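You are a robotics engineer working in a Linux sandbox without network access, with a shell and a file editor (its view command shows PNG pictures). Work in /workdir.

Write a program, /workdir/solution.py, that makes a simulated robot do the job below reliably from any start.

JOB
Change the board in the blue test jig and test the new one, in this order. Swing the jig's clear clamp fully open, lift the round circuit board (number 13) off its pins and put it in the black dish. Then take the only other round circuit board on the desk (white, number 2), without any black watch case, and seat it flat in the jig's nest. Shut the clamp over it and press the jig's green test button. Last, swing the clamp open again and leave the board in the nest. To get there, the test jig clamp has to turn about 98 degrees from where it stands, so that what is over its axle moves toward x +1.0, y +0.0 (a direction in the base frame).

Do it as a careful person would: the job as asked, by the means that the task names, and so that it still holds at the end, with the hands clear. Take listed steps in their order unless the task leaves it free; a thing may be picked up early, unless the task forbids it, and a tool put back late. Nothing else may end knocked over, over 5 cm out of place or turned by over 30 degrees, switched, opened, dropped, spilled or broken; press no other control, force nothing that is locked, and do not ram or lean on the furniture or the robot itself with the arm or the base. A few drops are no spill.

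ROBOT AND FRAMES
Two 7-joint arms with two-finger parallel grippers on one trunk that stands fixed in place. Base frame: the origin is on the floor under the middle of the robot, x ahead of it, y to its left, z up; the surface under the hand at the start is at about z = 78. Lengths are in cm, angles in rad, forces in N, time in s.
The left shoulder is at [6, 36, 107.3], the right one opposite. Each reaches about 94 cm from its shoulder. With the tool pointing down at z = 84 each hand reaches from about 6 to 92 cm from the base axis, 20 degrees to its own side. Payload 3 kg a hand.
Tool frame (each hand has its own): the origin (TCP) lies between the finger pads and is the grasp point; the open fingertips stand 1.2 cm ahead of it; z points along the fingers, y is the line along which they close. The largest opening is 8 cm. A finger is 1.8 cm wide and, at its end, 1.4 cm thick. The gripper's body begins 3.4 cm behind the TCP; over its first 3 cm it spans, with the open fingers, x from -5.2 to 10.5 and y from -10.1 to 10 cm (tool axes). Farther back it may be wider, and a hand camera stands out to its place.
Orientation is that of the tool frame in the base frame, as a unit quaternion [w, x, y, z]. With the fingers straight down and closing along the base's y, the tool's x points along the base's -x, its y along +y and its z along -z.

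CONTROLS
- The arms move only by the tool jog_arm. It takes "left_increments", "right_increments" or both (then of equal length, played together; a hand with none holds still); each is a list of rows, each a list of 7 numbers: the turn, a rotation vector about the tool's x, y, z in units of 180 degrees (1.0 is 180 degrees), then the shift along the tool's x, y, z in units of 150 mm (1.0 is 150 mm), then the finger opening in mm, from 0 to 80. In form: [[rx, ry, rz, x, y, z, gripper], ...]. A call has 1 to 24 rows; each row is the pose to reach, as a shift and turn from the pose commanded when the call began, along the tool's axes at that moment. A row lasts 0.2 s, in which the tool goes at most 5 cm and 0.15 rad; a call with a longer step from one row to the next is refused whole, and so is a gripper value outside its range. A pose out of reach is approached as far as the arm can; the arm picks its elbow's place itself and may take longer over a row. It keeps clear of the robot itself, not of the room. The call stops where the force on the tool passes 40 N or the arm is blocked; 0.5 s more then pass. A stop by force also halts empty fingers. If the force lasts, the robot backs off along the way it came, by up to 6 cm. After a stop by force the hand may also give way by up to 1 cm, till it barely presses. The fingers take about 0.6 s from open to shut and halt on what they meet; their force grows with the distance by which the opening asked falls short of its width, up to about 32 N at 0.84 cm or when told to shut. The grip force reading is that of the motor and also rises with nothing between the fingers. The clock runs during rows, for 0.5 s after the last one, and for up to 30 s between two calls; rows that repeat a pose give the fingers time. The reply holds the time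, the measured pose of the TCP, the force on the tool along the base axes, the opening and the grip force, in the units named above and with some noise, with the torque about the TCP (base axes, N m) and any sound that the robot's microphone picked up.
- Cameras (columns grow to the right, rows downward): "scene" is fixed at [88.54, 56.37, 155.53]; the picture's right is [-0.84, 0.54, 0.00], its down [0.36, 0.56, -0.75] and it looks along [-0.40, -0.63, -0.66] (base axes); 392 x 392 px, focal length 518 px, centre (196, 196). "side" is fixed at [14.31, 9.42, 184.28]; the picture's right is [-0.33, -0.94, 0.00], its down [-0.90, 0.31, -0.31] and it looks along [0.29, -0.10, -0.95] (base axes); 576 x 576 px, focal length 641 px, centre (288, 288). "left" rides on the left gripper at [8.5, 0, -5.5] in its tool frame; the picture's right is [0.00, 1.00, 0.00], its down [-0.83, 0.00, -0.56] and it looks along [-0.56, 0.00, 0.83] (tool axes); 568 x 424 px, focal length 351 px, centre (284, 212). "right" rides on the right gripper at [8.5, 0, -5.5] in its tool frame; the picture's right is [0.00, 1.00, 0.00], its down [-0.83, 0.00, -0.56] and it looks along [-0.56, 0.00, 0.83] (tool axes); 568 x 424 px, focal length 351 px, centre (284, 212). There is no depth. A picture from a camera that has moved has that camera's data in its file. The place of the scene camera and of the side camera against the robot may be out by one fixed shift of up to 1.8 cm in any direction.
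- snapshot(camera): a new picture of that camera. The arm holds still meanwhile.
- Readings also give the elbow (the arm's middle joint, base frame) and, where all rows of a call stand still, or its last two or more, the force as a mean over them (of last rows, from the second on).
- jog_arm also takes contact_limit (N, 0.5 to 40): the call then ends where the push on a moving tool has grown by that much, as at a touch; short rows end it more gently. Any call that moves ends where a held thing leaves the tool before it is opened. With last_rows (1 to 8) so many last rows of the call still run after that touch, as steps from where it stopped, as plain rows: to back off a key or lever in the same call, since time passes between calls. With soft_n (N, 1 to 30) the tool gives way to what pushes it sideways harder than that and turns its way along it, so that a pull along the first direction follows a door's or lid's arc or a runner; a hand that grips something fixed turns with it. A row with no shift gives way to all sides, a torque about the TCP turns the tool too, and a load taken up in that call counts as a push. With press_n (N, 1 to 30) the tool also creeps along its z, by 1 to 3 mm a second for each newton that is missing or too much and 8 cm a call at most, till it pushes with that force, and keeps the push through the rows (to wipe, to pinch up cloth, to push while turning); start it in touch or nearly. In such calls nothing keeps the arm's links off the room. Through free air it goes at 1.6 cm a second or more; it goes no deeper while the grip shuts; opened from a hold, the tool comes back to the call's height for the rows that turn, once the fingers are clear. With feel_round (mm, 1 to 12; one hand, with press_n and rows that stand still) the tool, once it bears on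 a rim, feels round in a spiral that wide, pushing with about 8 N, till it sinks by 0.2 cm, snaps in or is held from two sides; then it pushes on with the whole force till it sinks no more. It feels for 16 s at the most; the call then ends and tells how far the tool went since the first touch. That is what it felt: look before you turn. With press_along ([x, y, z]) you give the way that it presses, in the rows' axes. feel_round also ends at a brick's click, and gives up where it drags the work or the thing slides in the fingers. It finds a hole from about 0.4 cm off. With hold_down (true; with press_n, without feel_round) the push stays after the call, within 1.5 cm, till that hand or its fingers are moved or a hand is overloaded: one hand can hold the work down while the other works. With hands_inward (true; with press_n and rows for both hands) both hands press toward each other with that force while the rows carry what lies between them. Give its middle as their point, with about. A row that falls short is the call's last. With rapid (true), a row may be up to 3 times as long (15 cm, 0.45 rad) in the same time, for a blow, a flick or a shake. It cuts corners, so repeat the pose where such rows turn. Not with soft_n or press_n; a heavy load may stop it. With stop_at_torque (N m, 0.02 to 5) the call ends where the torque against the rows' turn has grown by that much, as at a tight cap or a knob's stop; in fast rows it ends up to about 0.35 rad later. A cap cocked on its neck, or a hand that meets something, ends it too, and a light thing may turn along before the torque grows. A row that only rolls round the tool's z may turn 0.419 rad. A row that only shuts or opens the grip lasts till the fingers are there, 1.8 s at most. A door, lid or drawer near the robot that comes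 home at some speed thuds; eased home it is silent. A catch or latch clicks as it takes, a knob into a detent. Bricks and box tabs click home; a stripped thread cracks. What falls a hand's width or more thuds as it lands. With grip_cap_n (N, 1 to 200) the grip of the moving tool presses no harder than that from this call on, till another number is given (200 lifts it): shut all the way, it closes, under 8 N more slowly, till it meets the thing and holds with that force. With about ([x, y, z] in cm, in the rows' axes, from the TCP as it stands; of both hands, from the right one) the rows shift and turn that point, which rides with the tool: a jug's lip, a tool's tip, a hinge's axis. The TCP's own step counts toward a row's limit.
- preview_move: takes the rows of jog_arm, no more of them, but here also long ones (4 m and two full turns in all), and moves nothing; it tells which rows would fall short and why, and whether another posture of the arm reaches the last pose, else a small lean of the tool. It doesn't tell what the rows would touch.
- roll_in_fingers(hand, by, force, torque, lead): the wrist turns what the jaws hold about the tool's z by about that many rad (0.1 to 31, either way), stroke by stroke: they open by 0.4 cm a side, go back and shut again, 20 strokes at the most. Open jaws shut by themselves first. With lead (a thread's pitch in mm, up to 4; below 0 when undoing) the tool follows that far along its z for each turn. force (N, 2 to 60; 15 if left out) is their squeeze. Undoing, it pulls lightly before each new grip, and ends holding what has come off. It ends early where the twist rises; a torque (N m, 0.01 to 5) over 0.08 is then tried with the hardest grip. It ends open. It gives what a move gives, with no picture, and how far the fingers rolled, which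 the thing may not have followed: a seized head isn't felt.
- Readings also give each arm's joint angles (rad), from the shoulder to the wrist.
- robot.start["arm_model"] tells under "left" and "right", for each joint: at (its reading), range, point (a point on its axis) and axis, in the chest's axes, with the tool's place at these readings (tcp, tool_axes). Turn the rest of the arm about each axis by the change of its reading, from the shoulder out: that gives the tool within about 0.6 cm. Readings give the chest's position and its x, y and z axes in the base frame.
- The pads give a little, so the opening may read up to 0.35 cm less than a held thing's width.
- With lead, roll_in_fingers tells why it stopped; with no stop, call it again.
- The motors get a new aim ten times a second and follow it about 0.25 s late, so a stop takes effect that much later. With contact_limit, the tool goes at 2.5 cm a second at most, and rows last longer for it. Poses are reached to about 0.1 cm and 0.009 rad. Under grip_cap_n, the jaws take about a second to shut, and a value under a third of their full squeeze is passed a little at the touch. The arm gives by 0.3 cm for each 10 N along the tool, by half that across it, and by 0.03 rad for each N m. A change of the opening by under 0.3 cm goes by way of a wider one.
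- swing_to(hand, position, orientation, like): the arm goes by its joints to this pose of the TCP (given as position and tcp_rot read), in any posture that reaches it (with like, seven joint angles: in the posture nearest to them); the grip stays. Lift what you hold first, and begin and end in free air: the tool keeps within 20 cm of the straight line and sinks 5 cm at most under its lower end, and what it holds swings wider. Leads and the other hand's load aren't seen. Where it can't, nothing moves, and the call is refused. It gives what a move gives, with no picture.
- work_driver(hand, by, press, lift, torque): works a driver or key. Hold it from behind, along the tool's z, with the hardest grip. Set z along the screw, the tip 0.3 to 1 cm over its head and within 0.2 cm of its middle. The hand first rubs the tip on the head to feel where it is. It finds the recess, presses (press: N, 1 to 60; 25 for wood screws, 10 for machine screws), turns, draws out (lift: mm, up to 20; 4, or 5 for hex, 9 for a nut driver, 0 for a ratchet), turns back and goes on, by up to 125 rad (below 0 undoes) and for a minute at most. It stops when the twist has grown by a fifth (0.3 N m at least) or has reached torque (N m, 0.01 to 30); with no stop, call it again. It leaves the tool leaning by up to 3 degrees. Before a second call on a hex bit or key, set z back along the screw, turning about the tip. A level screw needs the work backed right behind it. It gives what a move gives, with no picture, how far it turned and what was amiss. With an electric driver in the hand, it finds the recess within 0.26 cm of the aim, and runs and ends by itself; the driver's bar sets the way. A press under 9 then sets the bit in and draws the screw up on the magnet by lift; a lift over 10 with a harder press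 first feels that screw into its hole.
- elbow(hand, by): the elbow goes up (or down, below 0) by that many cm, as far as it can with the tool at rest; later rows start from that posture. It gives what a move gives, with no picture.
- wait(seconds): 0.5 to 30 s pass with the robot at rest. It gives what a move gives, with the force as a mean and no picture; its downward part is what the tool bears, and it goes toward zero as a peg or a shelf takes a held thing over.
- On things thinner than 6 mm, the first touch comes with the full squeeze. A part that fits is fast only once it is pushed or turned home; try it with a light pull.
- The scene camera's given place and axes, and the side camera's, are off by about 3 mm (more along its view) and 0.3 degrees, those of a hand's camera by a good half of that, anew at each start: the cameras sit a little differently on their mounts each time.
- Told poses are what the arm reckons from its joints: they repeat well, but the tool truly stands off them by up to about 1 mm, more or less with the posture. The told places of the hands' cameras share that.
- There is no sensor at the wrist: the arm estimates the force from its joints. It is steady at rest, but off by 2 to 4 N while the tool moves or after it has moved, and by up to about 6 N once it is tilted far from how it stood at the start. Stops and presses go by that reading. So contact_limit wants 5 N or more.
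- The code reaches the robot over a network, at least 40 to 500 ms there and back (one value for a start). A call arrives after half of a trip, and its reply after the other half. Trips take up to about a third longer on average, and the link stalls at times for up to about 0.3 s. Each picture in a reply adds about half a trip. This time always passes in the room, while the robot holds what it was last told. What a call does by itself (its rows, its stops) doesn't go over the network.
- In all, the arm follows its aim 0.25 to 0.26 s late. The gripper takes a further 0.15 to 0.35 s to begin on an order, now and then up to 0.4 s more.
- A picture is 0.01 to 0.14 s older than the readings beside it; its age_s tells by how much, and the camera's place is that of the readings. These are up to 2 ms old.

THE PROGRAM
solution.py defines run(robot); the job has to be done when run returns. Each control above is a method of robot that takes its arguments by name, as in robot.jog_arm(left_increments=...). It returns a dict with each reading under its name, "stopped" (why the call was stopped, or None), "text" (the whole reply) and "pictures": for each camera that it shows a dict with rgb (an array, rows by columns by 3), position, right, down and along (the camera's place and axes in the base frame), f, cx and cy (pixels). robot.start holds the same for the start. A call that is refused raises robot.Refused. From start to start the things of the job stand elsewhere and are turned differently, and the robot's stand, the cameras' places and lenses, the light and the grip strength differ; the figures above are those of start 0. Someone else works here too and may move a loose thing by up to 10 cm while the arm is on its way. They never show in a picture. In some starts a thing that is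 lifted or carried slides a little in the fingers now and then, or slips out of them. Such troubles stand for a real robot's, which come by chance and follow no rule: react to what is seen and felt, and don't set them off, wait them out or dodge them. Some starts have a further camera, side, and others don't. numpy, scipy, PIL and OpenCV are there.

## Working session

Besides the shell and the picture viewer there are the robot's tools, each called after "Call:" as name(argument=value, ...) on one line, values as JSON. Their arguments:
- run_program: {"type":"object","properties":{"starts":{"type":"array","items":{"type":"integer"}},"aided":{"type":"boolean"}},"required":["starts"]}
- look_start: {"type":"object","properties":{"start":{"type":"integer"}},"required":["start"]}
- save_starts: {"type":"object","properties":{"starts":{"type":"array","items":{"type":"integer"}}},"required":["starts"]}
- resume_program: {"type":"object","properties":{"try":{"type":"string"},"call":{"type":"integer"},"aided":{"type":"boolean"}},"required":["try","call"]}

Start 0 reads:
clock: 0.0
left_position: [49.6, 32.42, 106.03]
left_tcp_rot: [0.0, -0.001, 1.0, 0.001]
left_contact_force: [0.0, 0.0, 0.0]
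left_wrist_torque: [0.0, 0.0, 0.0]
left_finger_gap: 8.0
left_grasp_force: 0.0
left_joint angles: [-0.009, -0.319, 0.087, 2.442, 0.031, 1.018, 0.059]
left_elbow: [3.89, 35.29, 139.89]
right_position: [59.38, -20.42, 110.18]
right_tcp_rot: [0.0, 0.0, 1.0, 0.0]
right_contact_force: [0.0, 0.0, 0.0]
right_wrist_torque: [0.0, 0.0, 0.0]
right_finger_gap: 8.0
right_grasp_force: 0.1
right_joint angles: [0.206, 0.003, 0.077, 1.983, 0.0, 1.155, 0.284]
right_elbow: [14.0, -33.7, 138.91]
chest position: [0.01, 0.01, 107.3]
chest axes: [[1.0, -0.0002, 0.0], [0.0002, 1.0, 0.0], [0.0, 0.0, 1.0]]
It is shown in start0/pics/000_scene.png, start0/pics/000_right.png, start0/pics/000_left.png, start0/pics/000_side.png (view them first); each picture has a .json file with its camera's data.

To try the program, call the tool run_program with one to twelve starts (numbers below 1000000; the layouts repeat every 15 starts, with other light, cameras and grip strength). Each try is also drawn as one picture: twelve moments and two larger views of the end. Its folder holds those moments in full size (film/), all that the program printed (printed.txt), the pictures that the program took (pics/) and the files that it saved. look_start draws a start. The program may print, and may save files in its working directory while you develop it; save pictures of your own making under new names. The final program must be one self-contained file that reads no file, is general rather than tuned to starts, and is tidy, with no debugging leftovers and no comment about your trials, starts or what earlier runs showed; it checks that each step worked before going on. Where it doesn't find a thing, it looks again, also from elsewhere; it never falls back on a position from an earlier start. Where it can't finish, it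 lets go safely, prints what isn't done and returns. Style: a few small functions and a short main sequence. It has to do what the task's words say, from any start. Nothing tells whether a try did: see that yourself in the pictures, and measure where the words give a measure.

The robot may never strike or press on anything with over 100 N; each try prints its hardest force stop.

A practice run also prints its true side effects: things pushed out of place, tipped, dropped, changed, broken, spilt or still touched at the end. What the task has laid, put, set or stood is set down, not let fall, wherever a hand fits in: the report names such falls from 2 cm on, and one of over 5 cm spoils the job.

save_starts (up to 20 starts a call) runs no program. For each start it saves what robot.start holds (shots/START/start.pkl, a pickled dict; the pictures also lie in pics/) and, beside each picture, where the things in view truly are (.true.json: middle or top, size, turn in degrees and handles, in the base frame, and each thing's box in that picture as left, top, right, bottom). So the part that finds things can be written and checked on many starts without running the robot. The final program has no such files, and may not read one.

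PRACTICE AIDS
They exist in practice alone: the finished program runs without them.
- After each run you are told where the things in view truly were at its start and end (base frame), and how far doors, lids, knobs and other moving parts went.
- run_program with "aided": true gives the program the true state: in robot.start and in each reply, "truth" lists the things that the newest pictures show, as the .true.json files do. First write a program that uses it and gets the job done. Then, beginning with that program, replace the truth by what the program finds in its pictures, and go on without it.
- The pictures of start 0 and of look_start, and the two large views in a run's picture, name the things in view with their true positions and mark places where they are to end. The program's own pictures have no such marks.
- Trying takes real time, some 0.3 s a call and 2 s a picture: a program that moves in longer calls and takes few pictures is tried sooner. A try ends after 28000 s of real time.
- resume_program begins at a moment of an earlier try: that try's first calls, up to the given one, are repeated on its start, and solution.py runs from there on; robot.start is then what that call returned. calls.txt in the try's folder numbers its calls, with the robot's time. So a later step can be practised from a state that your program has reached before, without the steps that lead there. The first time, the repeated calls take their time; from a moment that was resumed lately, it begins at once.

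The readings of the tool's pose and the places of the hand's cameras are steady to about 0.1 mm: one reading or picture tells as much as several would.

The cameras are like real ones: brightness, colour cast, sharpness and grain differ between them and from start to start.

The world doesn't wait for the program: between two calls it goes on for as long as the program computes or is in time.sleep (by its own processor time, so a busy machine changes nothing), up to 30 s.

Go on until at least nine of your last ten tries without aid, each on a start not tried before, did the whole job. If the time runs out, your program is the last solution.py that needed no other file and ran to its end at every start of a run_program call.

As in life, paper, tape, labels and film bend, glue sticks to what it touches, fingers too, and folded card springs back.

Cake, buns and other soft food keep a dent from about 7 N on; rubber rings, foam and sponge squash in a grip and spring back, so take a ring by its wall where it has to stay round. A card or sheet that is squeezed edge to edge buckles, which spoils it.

```bash
cd /workdir; ls -laR . | head -50; for f in start0/pics/*.json; do echo $f; cat $f; echo; done; nproc; free -g; python3 -c "import cv2, scipy, numpy; print(cv2.__version__, scipy.__version__, numpy.__version__)"; pip list 2>/dev/null
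```

```text
.:
total 16
drwxr-xr-x  4 agent agent 4096 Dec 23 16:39 .
drwxr-xr-x 22 root  root  4096 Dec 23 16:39 ..
drwxr-xr-x  2 agent agent 4096 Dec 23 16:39 pics
drwxr-xr-x  3 agent agent 4096 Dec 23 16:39 start0

./pics:
total 8
drwxr-xr-x 2 agent agent 4096 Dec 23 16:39 .
drwxr-xr-x 4 agent agent 4096 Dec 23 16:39 ..

./start0:
total 12
drwxr-xr-x 3 agent agent 4096 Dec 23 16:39 .
drwxr-xr-x 4 agent agent 4096 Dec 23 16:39 ..
drwxr-xr-x 2 agent agent 4096 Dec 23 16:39 pics

./start0/pics:
total 1680
drwxr-xr-x 2 agent agent   4096 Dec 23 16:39 .
drwxr-xr-x 3 agent agent   4096 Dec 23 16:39 ..
-rw-r--r-- 1 agent agent    192 Jan  1  1970 000_left.json
-rw-r--r-- 1 agent agent 332390 Jan  1  1970 000_left.png
-rw-r--r-- 1 agent agent    193 Jan  1  1970 000_right.json
-rw-r--r-- 1 agent agent 463227 Jan  1  1970 000_right.png
-rw-r--r-- 1 agent agent    194 Jan  1  1970 000_scene.json
-rw-r--r-- 1 agent agent 300297 Jan  1  1970 000_scene.png
-rw-r--r-- 1 agent agent    196 Jan  1  1970 000_side.json
-rw-r--r-- 1 agent agent 587950 Jan  1  1970 000_side.png
start0/pics/000_left.json
{"position": [41.07, 32.4, 111.59], "right": [0.0007, 1.0, 0.0011], "down": [0.8265, -0.0012, 0.5629], "along": [0.5629, 0.0005, -0.8265], "f": 351.4, "cx": 284.0, "cy": 212.0, "age_s": 0.102}
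start0/pics/000_right.json
{"position": [50.89, -20.51, 115.59], "right": [0.0019, 1.0, 0.0005], "down": [0.827, -0.0019, 0.5622], "along": [0.5622, -0.0007, -0.827], "f": 351.4, "cx": 284.0, "cy": 212.0, "age_s": 0.123}
start0/pics/000_scene.json
{"position": [88.54, 56.37, 155.53], "right": [-0.8423, 0.539, 0.0], "down": [0.358, 0.5594, -0.7476], "along": [-0.4029, -0.6297, -0.6642], "f": 518.3, "cx": 196.0, "cy": 196.0, "age_s": 0.107}
start0/pics/000_side.json
{"position": [14.31, 9.42, 184.28], "right": [-0.3274, -0.9449, 0.0], "down": [-0.8996, 0.3117, -0.3057], "along": [0.2889, -0.1001, -0.9521], "f": 641.3, "cx": 288.0, "cy": 288.0, "age_s": 0.096}
2
               total        used        free      shared  buff/cache   available
Mem:               3           0           3           0           0           3
Swap:              0           0           0
4.12.0 1.16.1 2.3.5
```

View /workdir/start0/pics/000_scene.png

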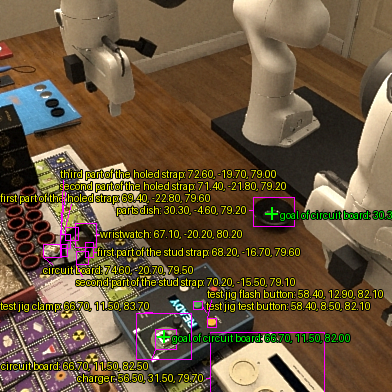

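View /workdir/start0/pics/000_side.png

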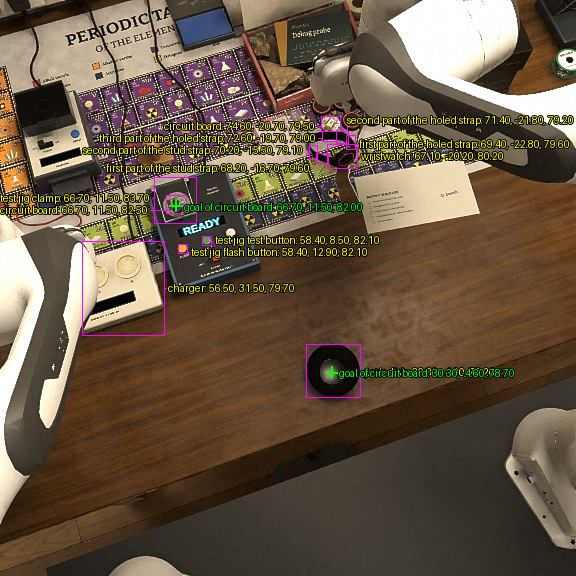

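View /workdir/start0/pics/000_right.png

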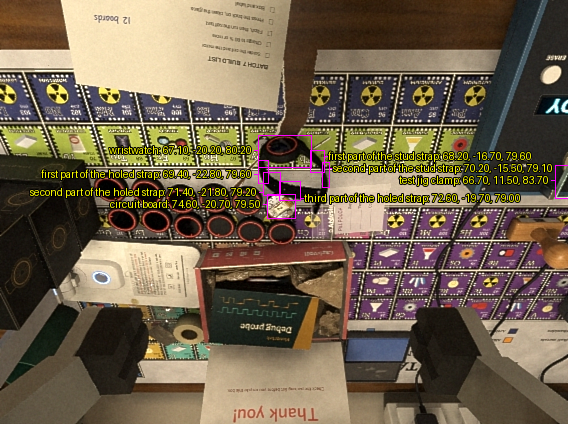

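View /workdir/start0/pics/000_left.png

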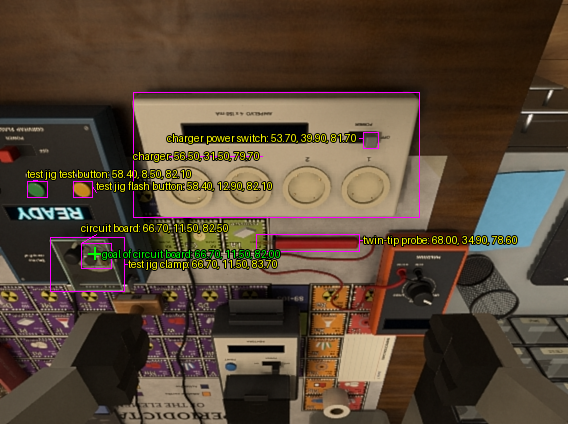

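Call:
save_starts(starts=[0,1,2,3,4,5,6,7,8,9,10,11,12,13,14])

```text
shots/0: start.pkl, pics/000_scene.true.json, pics/000_right.true.json, pics/000_left.true.json, pics/000_side.true.json
shots/1: start.pkl, pics/000_scene.true.json, pics/000_right.true.json, pics/000_left.true.json, pics/000_side.true.json
shots/2: start.pkl, pics/000_scene.true.json, pics/000_right.true.json, pics/000_left.true.json, pics/000_side.true.json
shots/3: start.pkl, pics/000_scene.true.json, pics/000_right.true.json, pics/000_left.true.json, pics/000_side.true.json
shots/4: start.pkl, pics/000_scene.true.json, pics/000_right.true.json, pics/000_left.true.json, pics/000_side.true.json
shots/5: start.pkl, pics/000_scene.true.json, pics/000_right.true.json, pics/000_left.true.json, pics/000_side.true.json
shots/6: start.pkl, pics/000_scene.true.json, pics/000_right.true.json, pics/000_left.true.json, pics/000_side.true.json
shots/7: start.pkl, pics/000_scene.true.json, pics/000_right.true.json, pics/000_left.true.json, pics/000_side.true.json
shots/8: start.pkl, pics/000_scene.true.json, pics/000_right.true.json, pics/000_left.true.json, pics/000_side.true.json
shots/9: start.pkl, pics/000_scene.true.json, pics/000_right.true.json, pics/000_left.true.json, pics/000_side.true.json
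shots/10: start.pkl, pics/000_scene.true.json, pics/000_right.true.json, pics/000_left.true.json, pics/000_side.true.json
shots/11: start.pkl, pics/000_scene.true.json, pics/000_right.true.json, pics/000_left.true.json, pics/000_side.true.json
shots/12: start.pkl, pics/000_scene.true.json, pics/000_right.true.json, pics/000_left.true.json, pics/000_side.true.json
shots/13: start.pkl, pics/000_scene.true.json, pics/000_right.true.json, pics/000_left.true.json, pics/000_side.true.json
shots/14: start.pkl, pics/000_scene.true.json, pics/000_right.true.json, pics/000_left.true.json, pics/000_side.true.json
```

```bash
cd /workdir; ls shots/0 shots/0/pics; cat shots/0/pics/000_side.true.json; echo; cat shots/0/pics/000_left.true.json; python3 -c "
import pickle
d=pickle.load(open('shots/0/start.pkl','rb'))
for k,v in d.items():
    if k=='pictures': print(k,{a:{x:(y.shape if hasattr(y,'shape') else y) for x,y in b.items()} for a,b in v.items()})
    else: print(k,repr(v))
"; pip list 2>/dev/null; which gcc g++
```

```text
shots/0:
pics
start.pkl

shots/0/pics:
000_left.json
000_left.png
000_left.true.json
000_right.json
000_right.png
000_right.true.json
000_scene.json
000_scene.png
000_scene.true.json
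000_side.json
000_side.png
000_side.true.json
{"time_s": 0.0, "things": [{"name": "test jig clamp", "centre": [66.7, 11.5, 83.7], "handles": [[64.3, 11.5, 85.3]], "moves": "turns", "axis": [0.0, 1.0, 0.0], "pivot": [70.3, 11.5, 83.6], "now": 0.0, "shut_open": [0.0, 100.0], "box": [154, 177, 196, 223]}, {"name": "circuit board", "centre": [66.7, 11.5, 82.5], "size": [3.5, 3.5, 0.8], "yaw": -90.0, "tilt": 0, "foot_top_z": [82.1, 82.9], "box": [166, 195, 186, 213]}, {"name": "parts dish", "centre": [30.3, -4.6, 79.2], "size": [8.9, 8.7, 2.4], "yaw": 9.0, "tilt": 0, "foot_top_z": [78.0, 80.4], "box": [306, 344, 360, 397]}, {"name": "circuit board", "centre": [74.6, -20.7, 79.5], "size": [3.5, 3.5, 0.8], "yaw": -90.0, "tilt": 0, "foot_top_z": [79.1, 79.9], "box": [321, 116, 340, 131]}, {"name": "test jig nest", "top": [66.7, 11.5, 82.0], "size": [4.1, 4.1], "yaw": -90.0}, {"name": "test jig test button", "centre": [58.4, 8.5, 82.1], "handles": [[58.4, 8.5, 82.4]], "moves": "slides", "axis": [0.0, 0.0, -1.0], "now": -0.0, "shut_open": [0.0, 0.2], "box": [202, 236, 211, 245]}, {"name": "charger power switch", "centre": [53.7, 39.9, 81.7], "handles": [[53.7, 39.9, 81.8]], "moves": "slides", "axis": [0.0, -1.0, 0.0], "now": 0.0, "shut_open": [0.0, 1.2]}, {"name": "charger", "centre": [56.5, 31.5, 79.7], "size": [25.0, 12.5, 3.4], "yaw": -90.0, "tilt": 0, "foot_top_z": [78.0, 81.4], "box": [82, 241, 164, 335]}, {"name": "wristwatch", "centre": [67.1, -20.2, 80.2], "size": [5.8, 2.8, 4.3], "yaw": -90.0, "tilt": 2, "foot_top_z": [77.9, 82.4], "box": [327, 144, 357, 168]}, {"name": "test jig flash button", "centre": [58.4, 12.9, 82.1], "handles": [[58.4, 12.9, 82.4]], "moves": "slides", "axis": [0.0, 0.0, -1.0], "now": -0.0, "shut_open": [0.0, 0.2], "box": [178, 244, 187, 253]}, {"name":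 "first part of the stud strap", "centre": [68.2, -16.7, 79.6], "moves": "turns", "axis": [0.19, 0.05, 0.98], "pivot": [67.5, -17.4, 79.7], "now": -0.3, "shut_open": [-40.0, 40.0], "box": [316, 153, 328, 163]}, {"name": "first part of the holed strap", "centre": [69.4, -22.8, 79.6], "moves": "turns", "axis": [0.19, 0.05, 0.98], "pivot": [68.3, -23.1, 79.8], "now": 0.3, "shut_open": [-40.0, 40.0], "box": [346, 135, 355, 149]}, {"name": "twin-tip probe", "centre": [68.0, 34.9, 78.6], "size": [12.3, 1.8, 1.2], "yaw": -90.0, "tilt": 0, "foot_top_z": [78.0, 79.2]}, {"name": "second part of the stud strap", "centre": [70.2, -15.5, 79.1], "moves": "turns", "axis": [0.19, 0.05, 0.98], "pivot": [69.1, -15.9, 79.4], "now": -0.1, "shut_open": [-40.0, 40.0], "box": [309, 145, 317, 159]}, {"name": "second part of the holed strap", "centre": [71.4, -21.8, 79.2], "moves": "turns", "axis": [0.19, 0.05, 0.98], "pivot": [70.6, -22.7, 79.4], "now": 0.4, "shut_open": [-40.0, 40.0], "box": [336, 131, 348, 143]}, {"name": "third part of the holed strap", "centre": [72.6, -19.7, 79.0], "moves": "turns", "axis": [0.19, 0.05, 0.98], "pivot": [72.4, -21.0, 79.0], "now": 0.1, "shut_open": [-40.0, 40.0], "box": [322, 131, 336, 141]}]}
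{"time_s": 0.0, "things": [{"name": "test jig clamp", "centre": [66.7, 11.5, 83.7], "handles": [[64.3, 11.5, 85.3]], "moves": "turns", "axis": [0.0, 1.0, 0.0], "pivot": [70.3, 11.5, 83.6], "now": 0.0, "shut_open": [0.0, 100.0], "box": [50, 237, 124, 291]}, {"name": "circuit board", "centre": [66.7, 11.5, 82.5], "size": [3.5, 3.5, 0.8], "yaw": -90.0, "tilt": 0, "foot_top_z": [82.1, 82.9], "box": [81, 243, 111, 268]}, {"name": "parts dish", "centre": [30.3, -4.6, 79.2], "size": [8.9, 8.7, 2.4], "yaw": 9.0, "tilt": 0, "foot_top_z": [78.0, 80.4]}, {"name": "circuit board", "centre": [74.6, -20.7, 79.5], "size": [3.5, 3.5, 0.8], "yaw": -90.0, "tilt": 0, "foot_top_z": [79.1, 79.9]}, {"name": "test jig nest", "top": [66.7, 11.5, 82.0], "size": [4.1, 4.1], "yaw": -90.0}, {"name": "test jig test button", "centre": [58.4, 8.5, 82.1], "handles": [[58.4, 8.5, 82.4]], "moves": "slides", "axis": [0.0, 0.0, -1.0], "now": -0.0, "shut_open": [0.0, 0.2], "box": [27, 181, 47, 197]}, {"name": "charger power switch", "centre": [53.7, 39.9, 81.7], "handles": [[53.7, 39.9, 81.8]], "moves": "slides", "axis": [0.0, -1.0, 0.0], "now": 0.0, "shut_open": [0.0, 1.2], "box": [363, 132, 378, 148]}, {"name": "charger", "centre": [56.5, 31.5, 79.7], "size": [25.0, 12.5, 3.4], "yaw": -90.0, "tilt": 0, "foot_top_z": [78.0, 81.4], "box": [133, 92, 419, 217]}, {"name": "wristwatch", "centre": [67.1, -20.2, 80.2], "size": [5.8, 2.8, 4.3], "yaw": -90.0, "tilt": 2, "foot_top_z": [77.9, 82.4]}, {"name": "test jig flash button", "centre": [58.4, 12.9, 82.1], "handles": [[58.4, 12.9, 82.4]], "moves": "slides", "axis": [0.0, 0.0, -1.0], "now": -0.0, "shut_open": [0.0, 0.2], "box": [73, 181, 92, 197]}, {"name": "first part of the stud strap", "centre": [68.2, -16.7, 79.6], "moves": "turns", "axis": [0.19, 0.05, 0.98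], "pivot": [67.5, -17.4, 79.7], "now": -0.3, "shut_open": [-40.0, 40.0]}, {"name": "first part of the holed strap", "centre": [69.4, -22.8, 79.6], "moves": "turns", "axis": [0.19, 0.05, 0.98], "pivot": [68.3, -23.1, 79.8], "now": 0.3, "shut_open": [-40.0, 40.0]}, {"name": "twin-tip probe", "centre": [68.0, 34.9, 78.6], "size": [12.3, 1.8, 1.2], "yaw": -90.0, "tilt": 0, "foot_top_z": [78.0, 79.2], "box": [256, 234, 359, 251]}, {"name": "second part of the stud strap", "centre": [70.2, -15.5, 79.1], "moves": "turns", "axis": [0.19, 0.05, 0.98], "pivot": [69.1, -15.9, 79.4], "now": -0.1, "shut_open": [-40.0, 40.0]}, {"name": "second part of the holed strap", "centre": [71.4, -21.8, 79.2], "moves": "turns", "axis": [0.19, 0.05, 0.98], "pivot": [70.6, -22.7, 79.4], "now": 0.4, "shut_open": [-40.0, 40.0]}, {"name": "third part of the holed strap", "centre": [72.6, -19.7, 79.0], "moves": "turns", "axis": [0.19, 0.05, 0.98], "pivot": [72.4, -21.0, 79.0], "now": 0.1, "shut_open": [-40.0, 40.0]}]}stopped None
text 'clock: 0.0\nleft_position: [49.6, 32.42, 106.03]\nleft_tcp_rot: [0.0, -0.001, 1.0, 0.001]\nleft_contact_force: [0.0, 0.0, 0.0]\nleft_wrist_torque: [0.0, 0.0, 0.0]\nleft_finger_gap: 8.0\nleft_grasp_force: 0.0\nleft_joint angles: [-0.009, -0.319, 0.087, 2.442, 0.031, 1.018, 0.059]\nleft_elbow: [3.89, 35.29, 139.89]\nright_position: [59.38, -20.42, 110.18]\nright_tcp_rot: [0.0, 0.0, 1.0, 0.0]\nright_contact_force: [0.0, 0.0, 0.0]\nright_wrist_torque: [0.0, 0.0, 0.0]\nright_finger_gap: 8.0\nright_grasp_force: 0.1\nright_joint angles: [0.206, 0.003, 0.077, 1.983, 0.0, 1.155, 0.284]\nright_elbow: [14.0, -33.7, 138.91]\nchest position: [0.01, 0.01, 107.3]\nchest axes: [[1.0, -0.0002, 0.0], [0.0002, 1.0, 0.0], [0.0, 0.0, 1.0]]'
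clock 0.0
left_position [49.6, 32.42, 106.03]
left_tcp_rot [0.0, -0.001, 1.0, 0.001]
left_contact_force [0.0, 0.0, 0.0]
left_wrist_torque [0.0, 0.0, 0.0]
left_finger_gap 8.0
left_grasp_force 0.0
left_joint angles [-0.009, -0.319, 0.087, 2.442, 0.031, 1.018, 0.059]
left_elbow [3.89, 35.29, 139.89]
right_position [59.38, -20.42, 110.18]
right_tcp_rot [0.0, 0.0, 1.0, 0.0]
right_contact_force [0.0, 0.0, 0.0]
right_wrist_torque [0.0, 0.0, 0.0]
right_finger_gap 8.0
right_grasp_force 0.1
right_joint angles [0.206, 0.003, 0.077, 1.983, 0.0, 1.155, 0.284]
right_elbow [14.0, -33.7, 138.91]
chest position [0.01, 0.01, 107.3]
chest axes [[1.0, -0.0002, 0.0], [0.0002, 1.0, 0.0], [0.0, 0.0, 1.0]]
pictures {'scene': {'position': (3,), 'right': (3,), 'down': (3,), 'along': (3,), 'f': 518.3, 'cx': 196.0, 'cy': 196.0, 'age_s': 0.107, 'rgb': (392, 392, 3)}, 'right': {'position': (3,), 'right': (3,), 'down': (3,), 'along': (3,), 'f': 351.4, 'cx': 284.0, 'cy': 212.0, 'age_s': 0.123, 'rgb': (424, 568, 3)}, 'left': {'position': (3,), 'right': (3,), 'down': (3,), 'along': (3,), 'f': 351.4, 'cx': 284.0, 'cy': 212.0, 'age_s': 0.102, 'rgb': (424, 568, 3)}, 'side': {'position': (3,), 'right': (3,), 'down': (3,), 'along': (3,), 'f': 641.3, 'cx': 288.0, 'cy': 288.0, 'age_s': 0.096, 'rgb': (576, 576, 3)}}
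arm_model {'left': {'at': [-0.00873, -0.31992, 0.08674, 2.44241, 0.03072, 1.01805, 0.05864], 'range': [[-2.86234, 2.86234], [-1.72788, 1.72788], [-2.86234, 2.86234], [0.10472, 3.03687], [-2.86234, 2.86234], [-0.57596, 3.12414], [-3.64774, 2.07694]], 'point': [[6.0, 36.0, 0.0], [6.0, 36.0, 0.0], [-3.94, 35.91, 30.0], [3.87, 35.27, 32.58], [40.81, 32.9, 19.44], [40.81, 32.9, 19.44], [49.6, 32.41, 8.74]], 'axis': [[0.0, 0.0, -1.0], [-0.0087, 1.0, 0.0], [0.3145, 0.0027, -0.9493], [0.0735, 0.9969, 0.0272], [-0.8498, 0.0483, 0.525], [0.0574, 0.9984, 0.001], [-0.0002, -0.001, 1.0]], 'slides': [False, False, False, False, False, False, False], 'tcp': [49.6, 32.42, -1.26], 'tool_axes': [[-1.0, -0.0013, -0.0002], [-0.0013, 1.0, 0.001], [0.0002, 0.001, -1.0]]}, 'right': {'at': [0.20682, 0.00384, 0.07749, 1.98322, -0.00035, 1.15454, 0.28449], 'range': [[-2.86234, 2.86234], [-1.72788, 1.72788], [-2.86234, 2.86234], [0.10472, 3.03687], [-2.86234, 2.86234], [-0.57596, 3.12414], [-3.64774, 2.07694]], 'point': [[6.0, -36.0, 0.0], [6.0, -36.0, 0.0], [6.12, -35.97, 31.6], [14.04, -33.66, 31.57], [50.95, -22.87, 23.58], [50.95, -22.87, 23.58], [59.4, -20.4, 12.88]], 'axis': [[0.0, 0.0, 1.0], [-0.2053, 0.9787, 0.0], [0.0038, 0.0008, 1.0], [-0.2805, 0.9599, 0.0003], [0.8778, 0.2566, -0.4044], [-0.2806, 0.9598, 0.0], [-0.0001, 0.0, -1.0]], 'slides': [False, False, False, False, False, False, False], 'tcp': [59.4, -20.4, 2.88], 'tool_axes': [[-1.0, 0.0001, 0.0001], [0.0001, 1.0, 0.0], [-0.0001, 0.0, -1.0]]}}which: no gcc in (/usr/local/sbin:/usr/local/bin:/usr/sbin:/usr/bin:/sbin:/bin)
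which: no g++ in (/usr/local/sbin:/usr/local/bin:/usr/sbin:/usr/bin:/sbin:/bin)
```

```bash
cd /workdir; cat > tools.py <<'E'
import json,pickle,numpy as np,cv2
def truth(s):
    return json.load(open(f'shots/{s}/pics/000_scene.true.json'))['things']
def alltruth(s):
    import glob
    out={}
    for f in glob.glob(f'shots/{s}/pics/*.true.json'):
        for t in json.load(open(f))['things']:
            c=t.get('centre',t.get('top'))
            out[(t['name'],tuple(c))]=t
    return list(out.values())
def start(s): return pickle.load(open(f'shots/{s}/start.pkl','rb'))
E
python3 -c "
from tools import *
for s in range(15):
    d=start(s); print('---',s,d['left_position'],d['right_position'],d['left_tcp_rot'],d['right_tcp_rot'],d['chest position'],{k:(v['rgb'].shape[:2],v['f']) for k,v in d['pictures'].items()}, d['pictures']['scene']['position'])
    for t in alltruth(s):
        if t['name'] in('test jig clamp','circuit board','parts dish','test jig test button','test jig nest','wristwatch'):
            print('   ',t['name'],t.get('centre',t.get('top')),t.get('yaw',''),t.get('tilt',''),t.get('axis',''),t.get('pivot',''),t.get('handles',''),t.get('now',''),t.get('size',''))
"
python3 -c "
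from tools import *
for cam in ['scene','side']:
    ims=[cv2.resize(start(s)['pictures'][cam]['rgb'],(392,392),interpolation=cv2.INTER_AREA) if cam in start(s)['pictures'] else np.zeros((392,392,3),np.uint8) for s in range(15)]
    m=np.vstack([np.hstack(ims[i*5:i*5+5]) for i in range(3)])
    cv2.imwrite(f'pics/m_{cam}.png',m[...,::-1])
"
```

```text
--- 0 [49.6, 32.42, 106.03] [59.38, -20.42, 110.18] [0.0, -0.001, 1.0, 0.001] [0.0, 0.0, 1.0, 0.0] [0.01, 0.01, 107.3] {'scene': ((392, 392), 518.3), 'right': ((424, 568), 351.4), 'left': ((424, 568), 351.4), 'side': ((576, 576), 641.3)} [ 88.54  56.37 155.53]
    test jig clamp [66.7, 11.5, 83.7]   [0.0, 1.0, 0.0] [70.3, 11.5, 83.6] [[64.3, 11.5, 85.3]] 0.0 
    circuit board [66.7, 11.5, 82.5] -90.0 0     [3.5, 3.5, 0.8]
    parts dish [30.3, -4.6, 79.2] 9.0 0     [8.9, 8.7, 2.4]
    circuit board [74.6, -20.7, 79.5] -90.0 0     [3.5, 3.5, 0.8]
    test jig nest [66.7, 11.5, 82.0] -90.0      [4.1, 4.1]
    test jig test button [58.4, 8.5, 82.1]   [0.0, 0.0, -1.0]  [[58.4, 8.5, 82.4]] -0.0 
    wristwatch [67.1, -20.2, 80.2] -90.0 2     [5.8, 2.8, 4.3]
--- 1 [40.22, 38.27, 104.47] [40.71, -5.44, 107.84] [0.0, 0.0, 1.0, 0.0] [0.0, 0.0, 1.0, 0.0] [0.01, 0.0, 107.3] {'scene': ((392, 392), 443.4), 'right': ((424, 568), 351.4), 'left': ((424, 568), 351.4), 'side': ((576, 576), 625.0)} [104.24  11.99 160.82]
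    test jig clamp [66.7, 21.5, 83.7]   [0.0, 1.0, 0.0] [70.3, 21.5, 83.6] [[64.3, 21.5, 85.3]] 0.0 
    circuit board [66.7, 21.5, 82.5] -90.0 0     [3.5, 3.5, 0.8]
    parts dish [43.0, 21.2, 79.2] 41.0 0     [8.9, 8.7, 2.4]
    circuit board [74.6, -10.7, 79.5] -90.0 0     [3.5, 3.5, 0.8]
    test jig nest [66.7, 21.5, 82.0] -90.0      [4.1, 4.1]
    test jig test button [58.4, 18.5, 82.1]   [0.0, 0.0, -1.0]  [[58.4, 18.5, 82.4]] -0.0 
    wristwatch [67.1, -10.2, 80.2] -90.0 2     [5.8, 2.8, 4.3]
--- 2 [45.48, 29.73, 103.64] [66.25, -15.12, 111.77] [0.0, 0.0, 1.0, 0.0] [0.0, 0.0, 1.0, 0.0] [0.0, -0.01, 107.29] {'scene': ((392, 392), 477.1), 'right': ((424, 568), 351.4), 'left': ((424, 568), 351.4), 'side': ((576, 576), 561.1)} [ 98.04  55.65 144.29]
    test jig clamp [66.7, 16.5, 83.7]   [0.0, 1.0, 0.0] [70.3, 16.5, 83.6] [[64.3, 16.5, 85.3]] 0.0 
    circuit board [66.7, 16.5, 82.5] -90.0 0     [3.5, 3.5, 0.8]
    parts dish [31.1, 1.1, 79.2] -106.0 0     [8.9, 8.7, 2.4]
    circuit board [74.6, -15.7, 79.5] -90.0 0     [3.5, 3.5, 0.8]
    test jig nest [66.7, 16.5, 82.0] -90.0      [4.1, 4.1]
    test jig test button [58.4, 13.5, 82.1]   [0.0, 0.0, -1.0]  [[58.4, 13.5, 82.4]] -0.0 
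    wristwatch [67.1, -15.2, 80.2] -90.0 2     [5.8, 2.8, 4.3]
--- 3 [43.25, 29.73, 109.86] [49.5, -13.56, 105.03] [0.0, 0.0, 1.0, 0.0] [0.0, 0.0, 1.0, 0.0] [-0.0, 0.01, 107.28] {'scene': ((392, 392), 379.6), 'right': ((424, 568), 351.4), 'left': ((424, 568), 351.4), 'side': ((576, 576), 791.3)} [ 86.98 -32.91 161.11]
    test jig clamp [66.7, 16.5, 83.7]   [0.0, 1.0, 0.0] [70.3, 16.5, 83.6] [[64.3, 16.5, 85.3]] 0.0 
    circuit board [66.7, 16.5, 82.5] -90.0 0     [3.5, 3.5, 0.8]
    parts dish [40.5, 25.8, 79.2] -58.0 0     [8.9, 8.7, 2.4]
    circuit board [74.6, -15.7, 79.5] -90.0 0     [3.5, 3.5, 0.8]
    test jig nest [66.7, 16.5, 82.0] -90.0      [4.1, 4.1]
    test jig test button [58.4, 13.5, 82.1]   [0.0, 0.0, -1.0]  [[58.4, 13.5, 82.4]] -0.0 
    wristwatch [67.1, -15.2, 80.2] -90.0 2     [5.8, 2.8, 4.3]
--- 4 [42.96, 32.93, 109.85] [66.1, -10.06, 112.53] [0.0, 0.0, 1.0, 0.0] [0.0, 0.0, 1.0, 0.0] [-0.0, 0.02, 107.3] {'scene': ((392, 392), 429.4), 'right': ((424, 568), 351.4), 'left': ((424, 568), 351.4), 'side': ((576, 576), 475.1)} [100.21  30.32 160.65]
    test jig clamp [66.7, 16.5, 83.7]   [0.0, 1.0, 0.0] [70.3, 16.5, 83.6] [[64.3, 16.5, 85.3]] 0.0 
    circuit board [66.7, 16.5, 82.5] -90.0 0     [3.5, 3.5, 0.8]
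    parts dish [26.1, -13.3, 79.2] -78.0 0     [8.9, 8.7, 2.4]
    circuit board [74.6, -15.7, 79.5] -90.0 0     [3.5, 3.5, 0.8]
    test jig nest [66.7, 16.5, 82.0] -90.0      [4.1, 4.1]
    test jig test button [58.4, 13.5, 82.1]   [0.0, 0.0, -1.0]  [[58.4, 13.5, 82.4]] -0.0 
    wristwatch [67.1, -15.2, 80.2] -90.0 2     [5.8, 2.8, 4.3]
--- 5 [52.47, 31.35, 110.65] [47.85, -7.86, 105.04] [-0.001, 0.0, 1.0, -0.001] [0.0, 0.0, 1.0, 0.0] [0.0, -0.01, 107.28] {'scene': ((392, 392), 438.3), 'right': ((424, 568), 351.4), 'left': ((424, 568), 351.4), 'side': ((576, 576), 791.3)} [108.28  28.9  151.93]
    test jig clamp [66.7, 16.5, 83.7]   [0.0, 1.0, 0.0] [70.3, 16.5, 83.6] [[64.3, 16.5, 85.3]] 0.0 
    circuit board [66.7, 16.5, 82.5] -90.0 0     [3.5, 3.5, 0.8]
    parts dish [32.1, -3.7, 79.2] 106.0 0     [8.9, 8.7, 2.4]
    circuit board [74.6, -15.7, 79.5] -90.0 0     [3.5, 3.5, 0.8]
    test jig nest [66.7, 16.5, 82.0] -90.0      [4.1, 4.1]
    test jig test button [58.4, 13.5, 82.1]   [0.0, 0.0, -1.0]  [[58.4, 13.5, 82.4]] -0.0 
    wristwatch [67.1, -15.2, 80.2] -90.0 2     [5.8, 2.8, 4.3]
--- 6 [49.28, 32.8, 106.86] [51.29, -16.02, 104.11] [-0.001, 0.0, 1.0, 0.0] [0.0, 0.0, 1.0, 0.0] [-0.01, 0.0, 107.3] {'scene': ((392, 392), 446.4), 'right': ((424, 568), 351.4), 'left': ((424, 568), 351.4), 'side': ((576, 576), 521.9)} [100.16  51.33 149.33]
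    test jig clamp [66.7, 11.5, 83.7]   [0.0, 1.0, 0.0] [70.3, 11.5, 83.6] [[64.3, 11.5, 85.3]] 0.0 
    circuit board [66.7, 11.5, 82.5] -90.0 0     [3.5, 3.5, 0.8]
    parts dish [28.3, 1.9, 79.2] -88.0 0     [8.9, 8.7, 2.4]
    circuit board [74.6, -20.7, 79.5] -90.0 0     [3.5, 3.5, 0.8]
    test jig nest [66.7, 11.5, 82.0] -90.0      [4.1, 4.1]
    test jig test button [58.4, 8.5, 82.1]   [0.0, 0.0, -1.0]  [[58.4, 8.5, 82.4]] -0.0 
    wristwatch [67.1, -20.2, 80.2] -90.0 2     [5.8, 2.8, 4.3]
--- 7 [44.12, 27.31, 110.1] [57.82, -18.89, 112.31] [0.0, 0.0, 1.0, 0.0] [0.001, 0.0, 1.0, -0.001] [0.01, -0.01, 107.31] {'scene': ((392, 392), 455.1), 'right': ((424, 568), 351.4), 'left': ((424, 568), 351.4), 'side': ((576, 576), 772.9)} [ 94.66  54.72 145.  ]
    test jig clamp [66.7, 11.5, 83.7]   [0.0, 1.0, 0.0] [70.3, 11.5, 83.6] [[64.3, 11.5, 85.3]] 0.0 
    circuit board [66.7, 11.5, 82.5] -90.0 0     [3.5, 3.5, 0.8]
    parts dish [42.0, 19.2, 79.2] 65.0 0     [8.9, 8.7, 2.4]
    circuit board [74.6, -20.7, 79.5] -90.0 0     [3.5, 3.5, 0.8]
    test jig nest [66.7, 11.5, 82.0] -90.0      [4.1, 4.1]
    test jig test button [58.4, 8.5, 82.1]   [0.0, 0.0, -1.0]  [[58.4, 8.5, 82.4]] -0.0 
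    wristwatch [67.1, -20.2, 80.2] -90.0 2     [5.8, 2.8, 4.3]
--- 8 [54.94, 32.47, 108.39] [55.07, -17.56, 111.62] [0.0, 0.0, 1.0, 0.0] [0.001, 0.0, 1.0, 0.0] [-0.01, 0.0, 107.31] {'scene': ((392, 392), 510.5), 'right': ((424, 568), 351.4), 'left': ((424, 568), 351.4), 'side': ((576, 576), 557.1)} [105.44  31.02 156.13]
    test jig clamp [66.7, 11.5, 83.7]   [0.0, 1.0, 0.0] [70.3, 11.5, 83.6] [[64.3, 11.5, 85.3]] 0.0 
    circuit board [66.7, 11.5, 82.5] -90.0 0     [3.5, 3.5, 0.8]
    parts dish [35.8, -7.3, 79.2] 108.0 0     [8.9, 8.7, 2.4]
    circuit board [74.6, -20.7, 79.5] -90.0 0     [3.5, 3.5, 0.8]
    test jig nest [66.7, 11.5, 82.0] -90.0      [4.1, 4.1]
    test jig test button [58.4, 8.5, 82.1]   [0.0, 0.0, -1.0]  [[58.4, 8.5, 82.4]] -0.0 
    wristwatch [67.1, -20.2, 80.2] -90.0 2     [5.8, 2.8, 4.3]
--- 9 [47.54, 26.4, 108.3] [49.65, -16.65, 104.12] [-0.001, 0.001, 1.0, 0.001] [0.0, 0.0, 1.0, 0.0] [0.01, -0.0, 107.31] {'scene': ((392, 392), 459.7), 'right': ((424, 568), 351.4), 'left': ((424, 568), 351.4), 'side': ((576, 576), 545.8)} [111.5   28.15 151.37]
    test jig clamp [71.7, 16.5, 83.7]   [0.0, 1.0, 0.0] [75.3, 16.5, 83.6] [[69.3, 16.5, 85.3]] 0.0 
    circuit board [71.7, 16.5, 82.5] -90.0 0     [3.5, 3.5, 0.8]
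    parts dish [34.0, 7.3, 79.2] -147.0 0     [8.9, 8.7, 2.4]
    circuit board [79.6, -15.7, 79.5] -90.0 0     [3.5, 3.5, 0.8]
    test jig nest [71.7, 16.5, 82.0] -90.0      [4.1, 4.1]
    test jig test button [63.4, 13.5, 82.1]   [0.0, 0.0, -1.0]  [[63.4, 13.5, 82.4]] -0.0 
    wristwatch [72.1, -15.2, 80.2] -90.0 2     [5.8, 2.8, 4.3]
--- 10 [56.26, 41.39, 112.86] [40.81, -4.56, 106.14] [0.0, 0.0, 1.0, 0.002] [0.0, 0.0, 1.0, 0.0] [0.0, 0.0, 107.3] {'scene': ((392, 392), 417.7), 'right': ((424, 568), 351.4), 'left': ((424, 568), 351.4), 'side': ((576, 576), 583.7)} [100.63  16.17 167.29]
    test jig clamp [66.7, 16.5, 83.7]   [0.0, 1.0, 0.0] [70.3, 16.5, 83.6] [[64.3, 16.5, 85.3]] 0.0 
    circuit board [66.7, 16.5, 82.5] -90.0 0     [3.5, 3.5, 0.8]
    parts dish [35.0, 28.1, 79.2] 123.0 0     [8.9, 8.7, 2.4]
    circuit board [74.6, -15.7, 79.5] -90.0 0     [3.5, 3.5, 0.8]
    test jig nest [66.7, 16.5, 82.0] -90.0      [4.1, 4.1]
    test jig test button [58.4, 13.5, 82.1]   [0.0, 0.0, -1.0]  [[58.4, 13.5, 82.4]] -0.0 
    wristwatch [67.1, -15.2, 80.2] -90.0 2     [5.8, 2.8, 4.3]
--- 11 [54.02, 42.28, 108.23] [64.99, -16.55, 110.59] [0.0, 0.0, 1.0, 0.0] [0.001, 0.001, 1.0, 0.0] [-0.01, 0.01, 107.3] {'scene': ((392, 392), 395.7), 'right': ((424, 568), 351.4), 'left': ((424, 568), 351.4), 'side': ((576, 576), 573.9)} [108.19   5.81 160.61]
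    test jig clamp [66.7, 16.5, 83.7]   [0.0, 1.0, 0.0] [70.3, 16.5, 83.6] [[64.3, 16.5, 85.3]] 0.0 
    circuit board [66.7, 16.5, 82.5] -90.0 0     [3.5, 3.5, 0.8]
    parts dish [36.8, -5.6, 79.2] -107.0 0     [8.9, 8.7, 2.4]
    circuit board [74.6, -15.7, 79.5] -90.0 0     [3.5, 3.5, 0.8]
    test jig nest [66.7, 16.5, 82.0] -90.0      [4.1, 4.1]
    test jig test button [58.4, 13.5, 82.1]   [0.0, 0.0, -1.0]  [[58.4, 13.5, 82.4]] -0.0 
    wristwatch [67.1, -15.2, 80.2] -90.0 2     [5.8, 2.8, 4.3]
--- 12 [51.15, 38.54, 112.76] [68.45, -12.31, 113.03] [0.0, 0.0, 1.0, 0.0] [0.0, 0.001, 1.0, 0.0] [-0.01, -0.01, 107.29] {'scene': ((392, 392), 432.5), 'right': ((424, 568), 351.4), 'left': ((424, 568), 351.4), 'side': ((576, 576), 791.3)} [ 94.97  22.69 169.93]
    test jig clamp [66.7, 16.5, 83.7]   [0.0, 1.0, 0.0] [70.3, 16.5, 83.6] [[64.3, 16.5, 85.3]] 0.0 
    circuit board [66.7, 16.5, 82.5] -90.0 0     [3.5, 3.5, 0.8]
    parts dish [31.6, -4.8, 79.2] -26.0 0     [8.9, 8.7, 2.4]
    circuit board [74.6, -15.7, 79.5] -90.0 0     [3.5, 3.5, 0.8]
    test jig nest [66.7, 16.5, 82.0] -90.0      [4.1, 4.1]
    test jig test button [58.4, 13.5, 82.1]   [0.0, 0.0, -1.0]  [[58.4, 13.5, 82.4]] -0.0 
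    wristwatch [67.1, -15.2, 80.2] -90.0 2     [5.8, 2.8, 4.3]
--- 13 [55.82, 31.45, 110.95] [51.43, -16.78, 104.69] [0.0, 0.0, 1.0, 0.0] [0.0, 0.0, 1.0, 0.0] [-0.01, -0.01, 107.3] {'scene': ((392, 392), 413.7), 'right': ((424, 568), 351.4), 'left': ((424, 568), 351.4), 'side': ((576, 576), 603.6)} [105.59   2.35 160.94]
    test jig clamp [66.7, 11.5, 83.7]   [0.0, 1.0, 0.0] [70.3, 11.5, 83.6] [[64.3, 11.5, 85.3]] 0.0 
    circuit board [66.7, 11.5, 82.5] -90.0 0     [3.5, 3.5, 0.8]
    parts dish [36.5, -1.1, 79.2] -23.0 0     [8.9, 8.7, 2.4]
    circuit board [74.6, -20.7, 79.5] -90.0 0     [3.5, 3.5, 0.8]
    test jig nest [66.7, 11.5, 82.0] -90.0      [4.1, 4.1]
    test jig test button [58.4, 8.5, 82.1]   [0.0, 0.0, -1.0]  [[58.4, 8.5, 82.4]] -0.0 
    wristwatch [67.1, -20.2, 80.2] -90.0 2     [5.8, 2.8, 4.3]
--- 14 [53.03, 32.66, 108.71] [67.45, -14.67, 103.38] [0.0, 0.0, 1.0, 0.0] [0.0, 0.001, 1.0, 0.0] [0.01, 0.0, 107.3] {'scene': ((392, 392), 379.7), 'right': ((424, 568), 351.4), 'left': ((424, 568), 351.4), 'side': ((576, 576), 623.6)} [ 97.73  -6.39 164.56]
    test jig clamp [66.7, 16.5, 83.7]   [0.0, 1.0, 0.0] [70.3, 16.5, 83.6] [[64.3, 16.5, 85.3]] 0.0 
    circuit board [66.7, 16.5, 82.5] -90.0 0     [3.5, 3.5, 0.8]
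    parts dish [41.4, 20.1, 79.2] 67.0 0     [8.9, 8.7, 2.4]
    circuit board [74.6, -15.7, 79.5] -90.0 0     [3.5, 3.5, 0.8]
    test jig nest [66.7, 16.5, 82.0] -90.0      [4.1, 4.1]
    test jig test button [58.4, 13.5, 82.1]   [0.0, 0.0, -1.0]  [[58.4, 13.5, 82.4]] -0.0 
    wristwatch [67.1, -15.2, 80.2] -90.0 2     [5.8, 2.8, 4.3]
```

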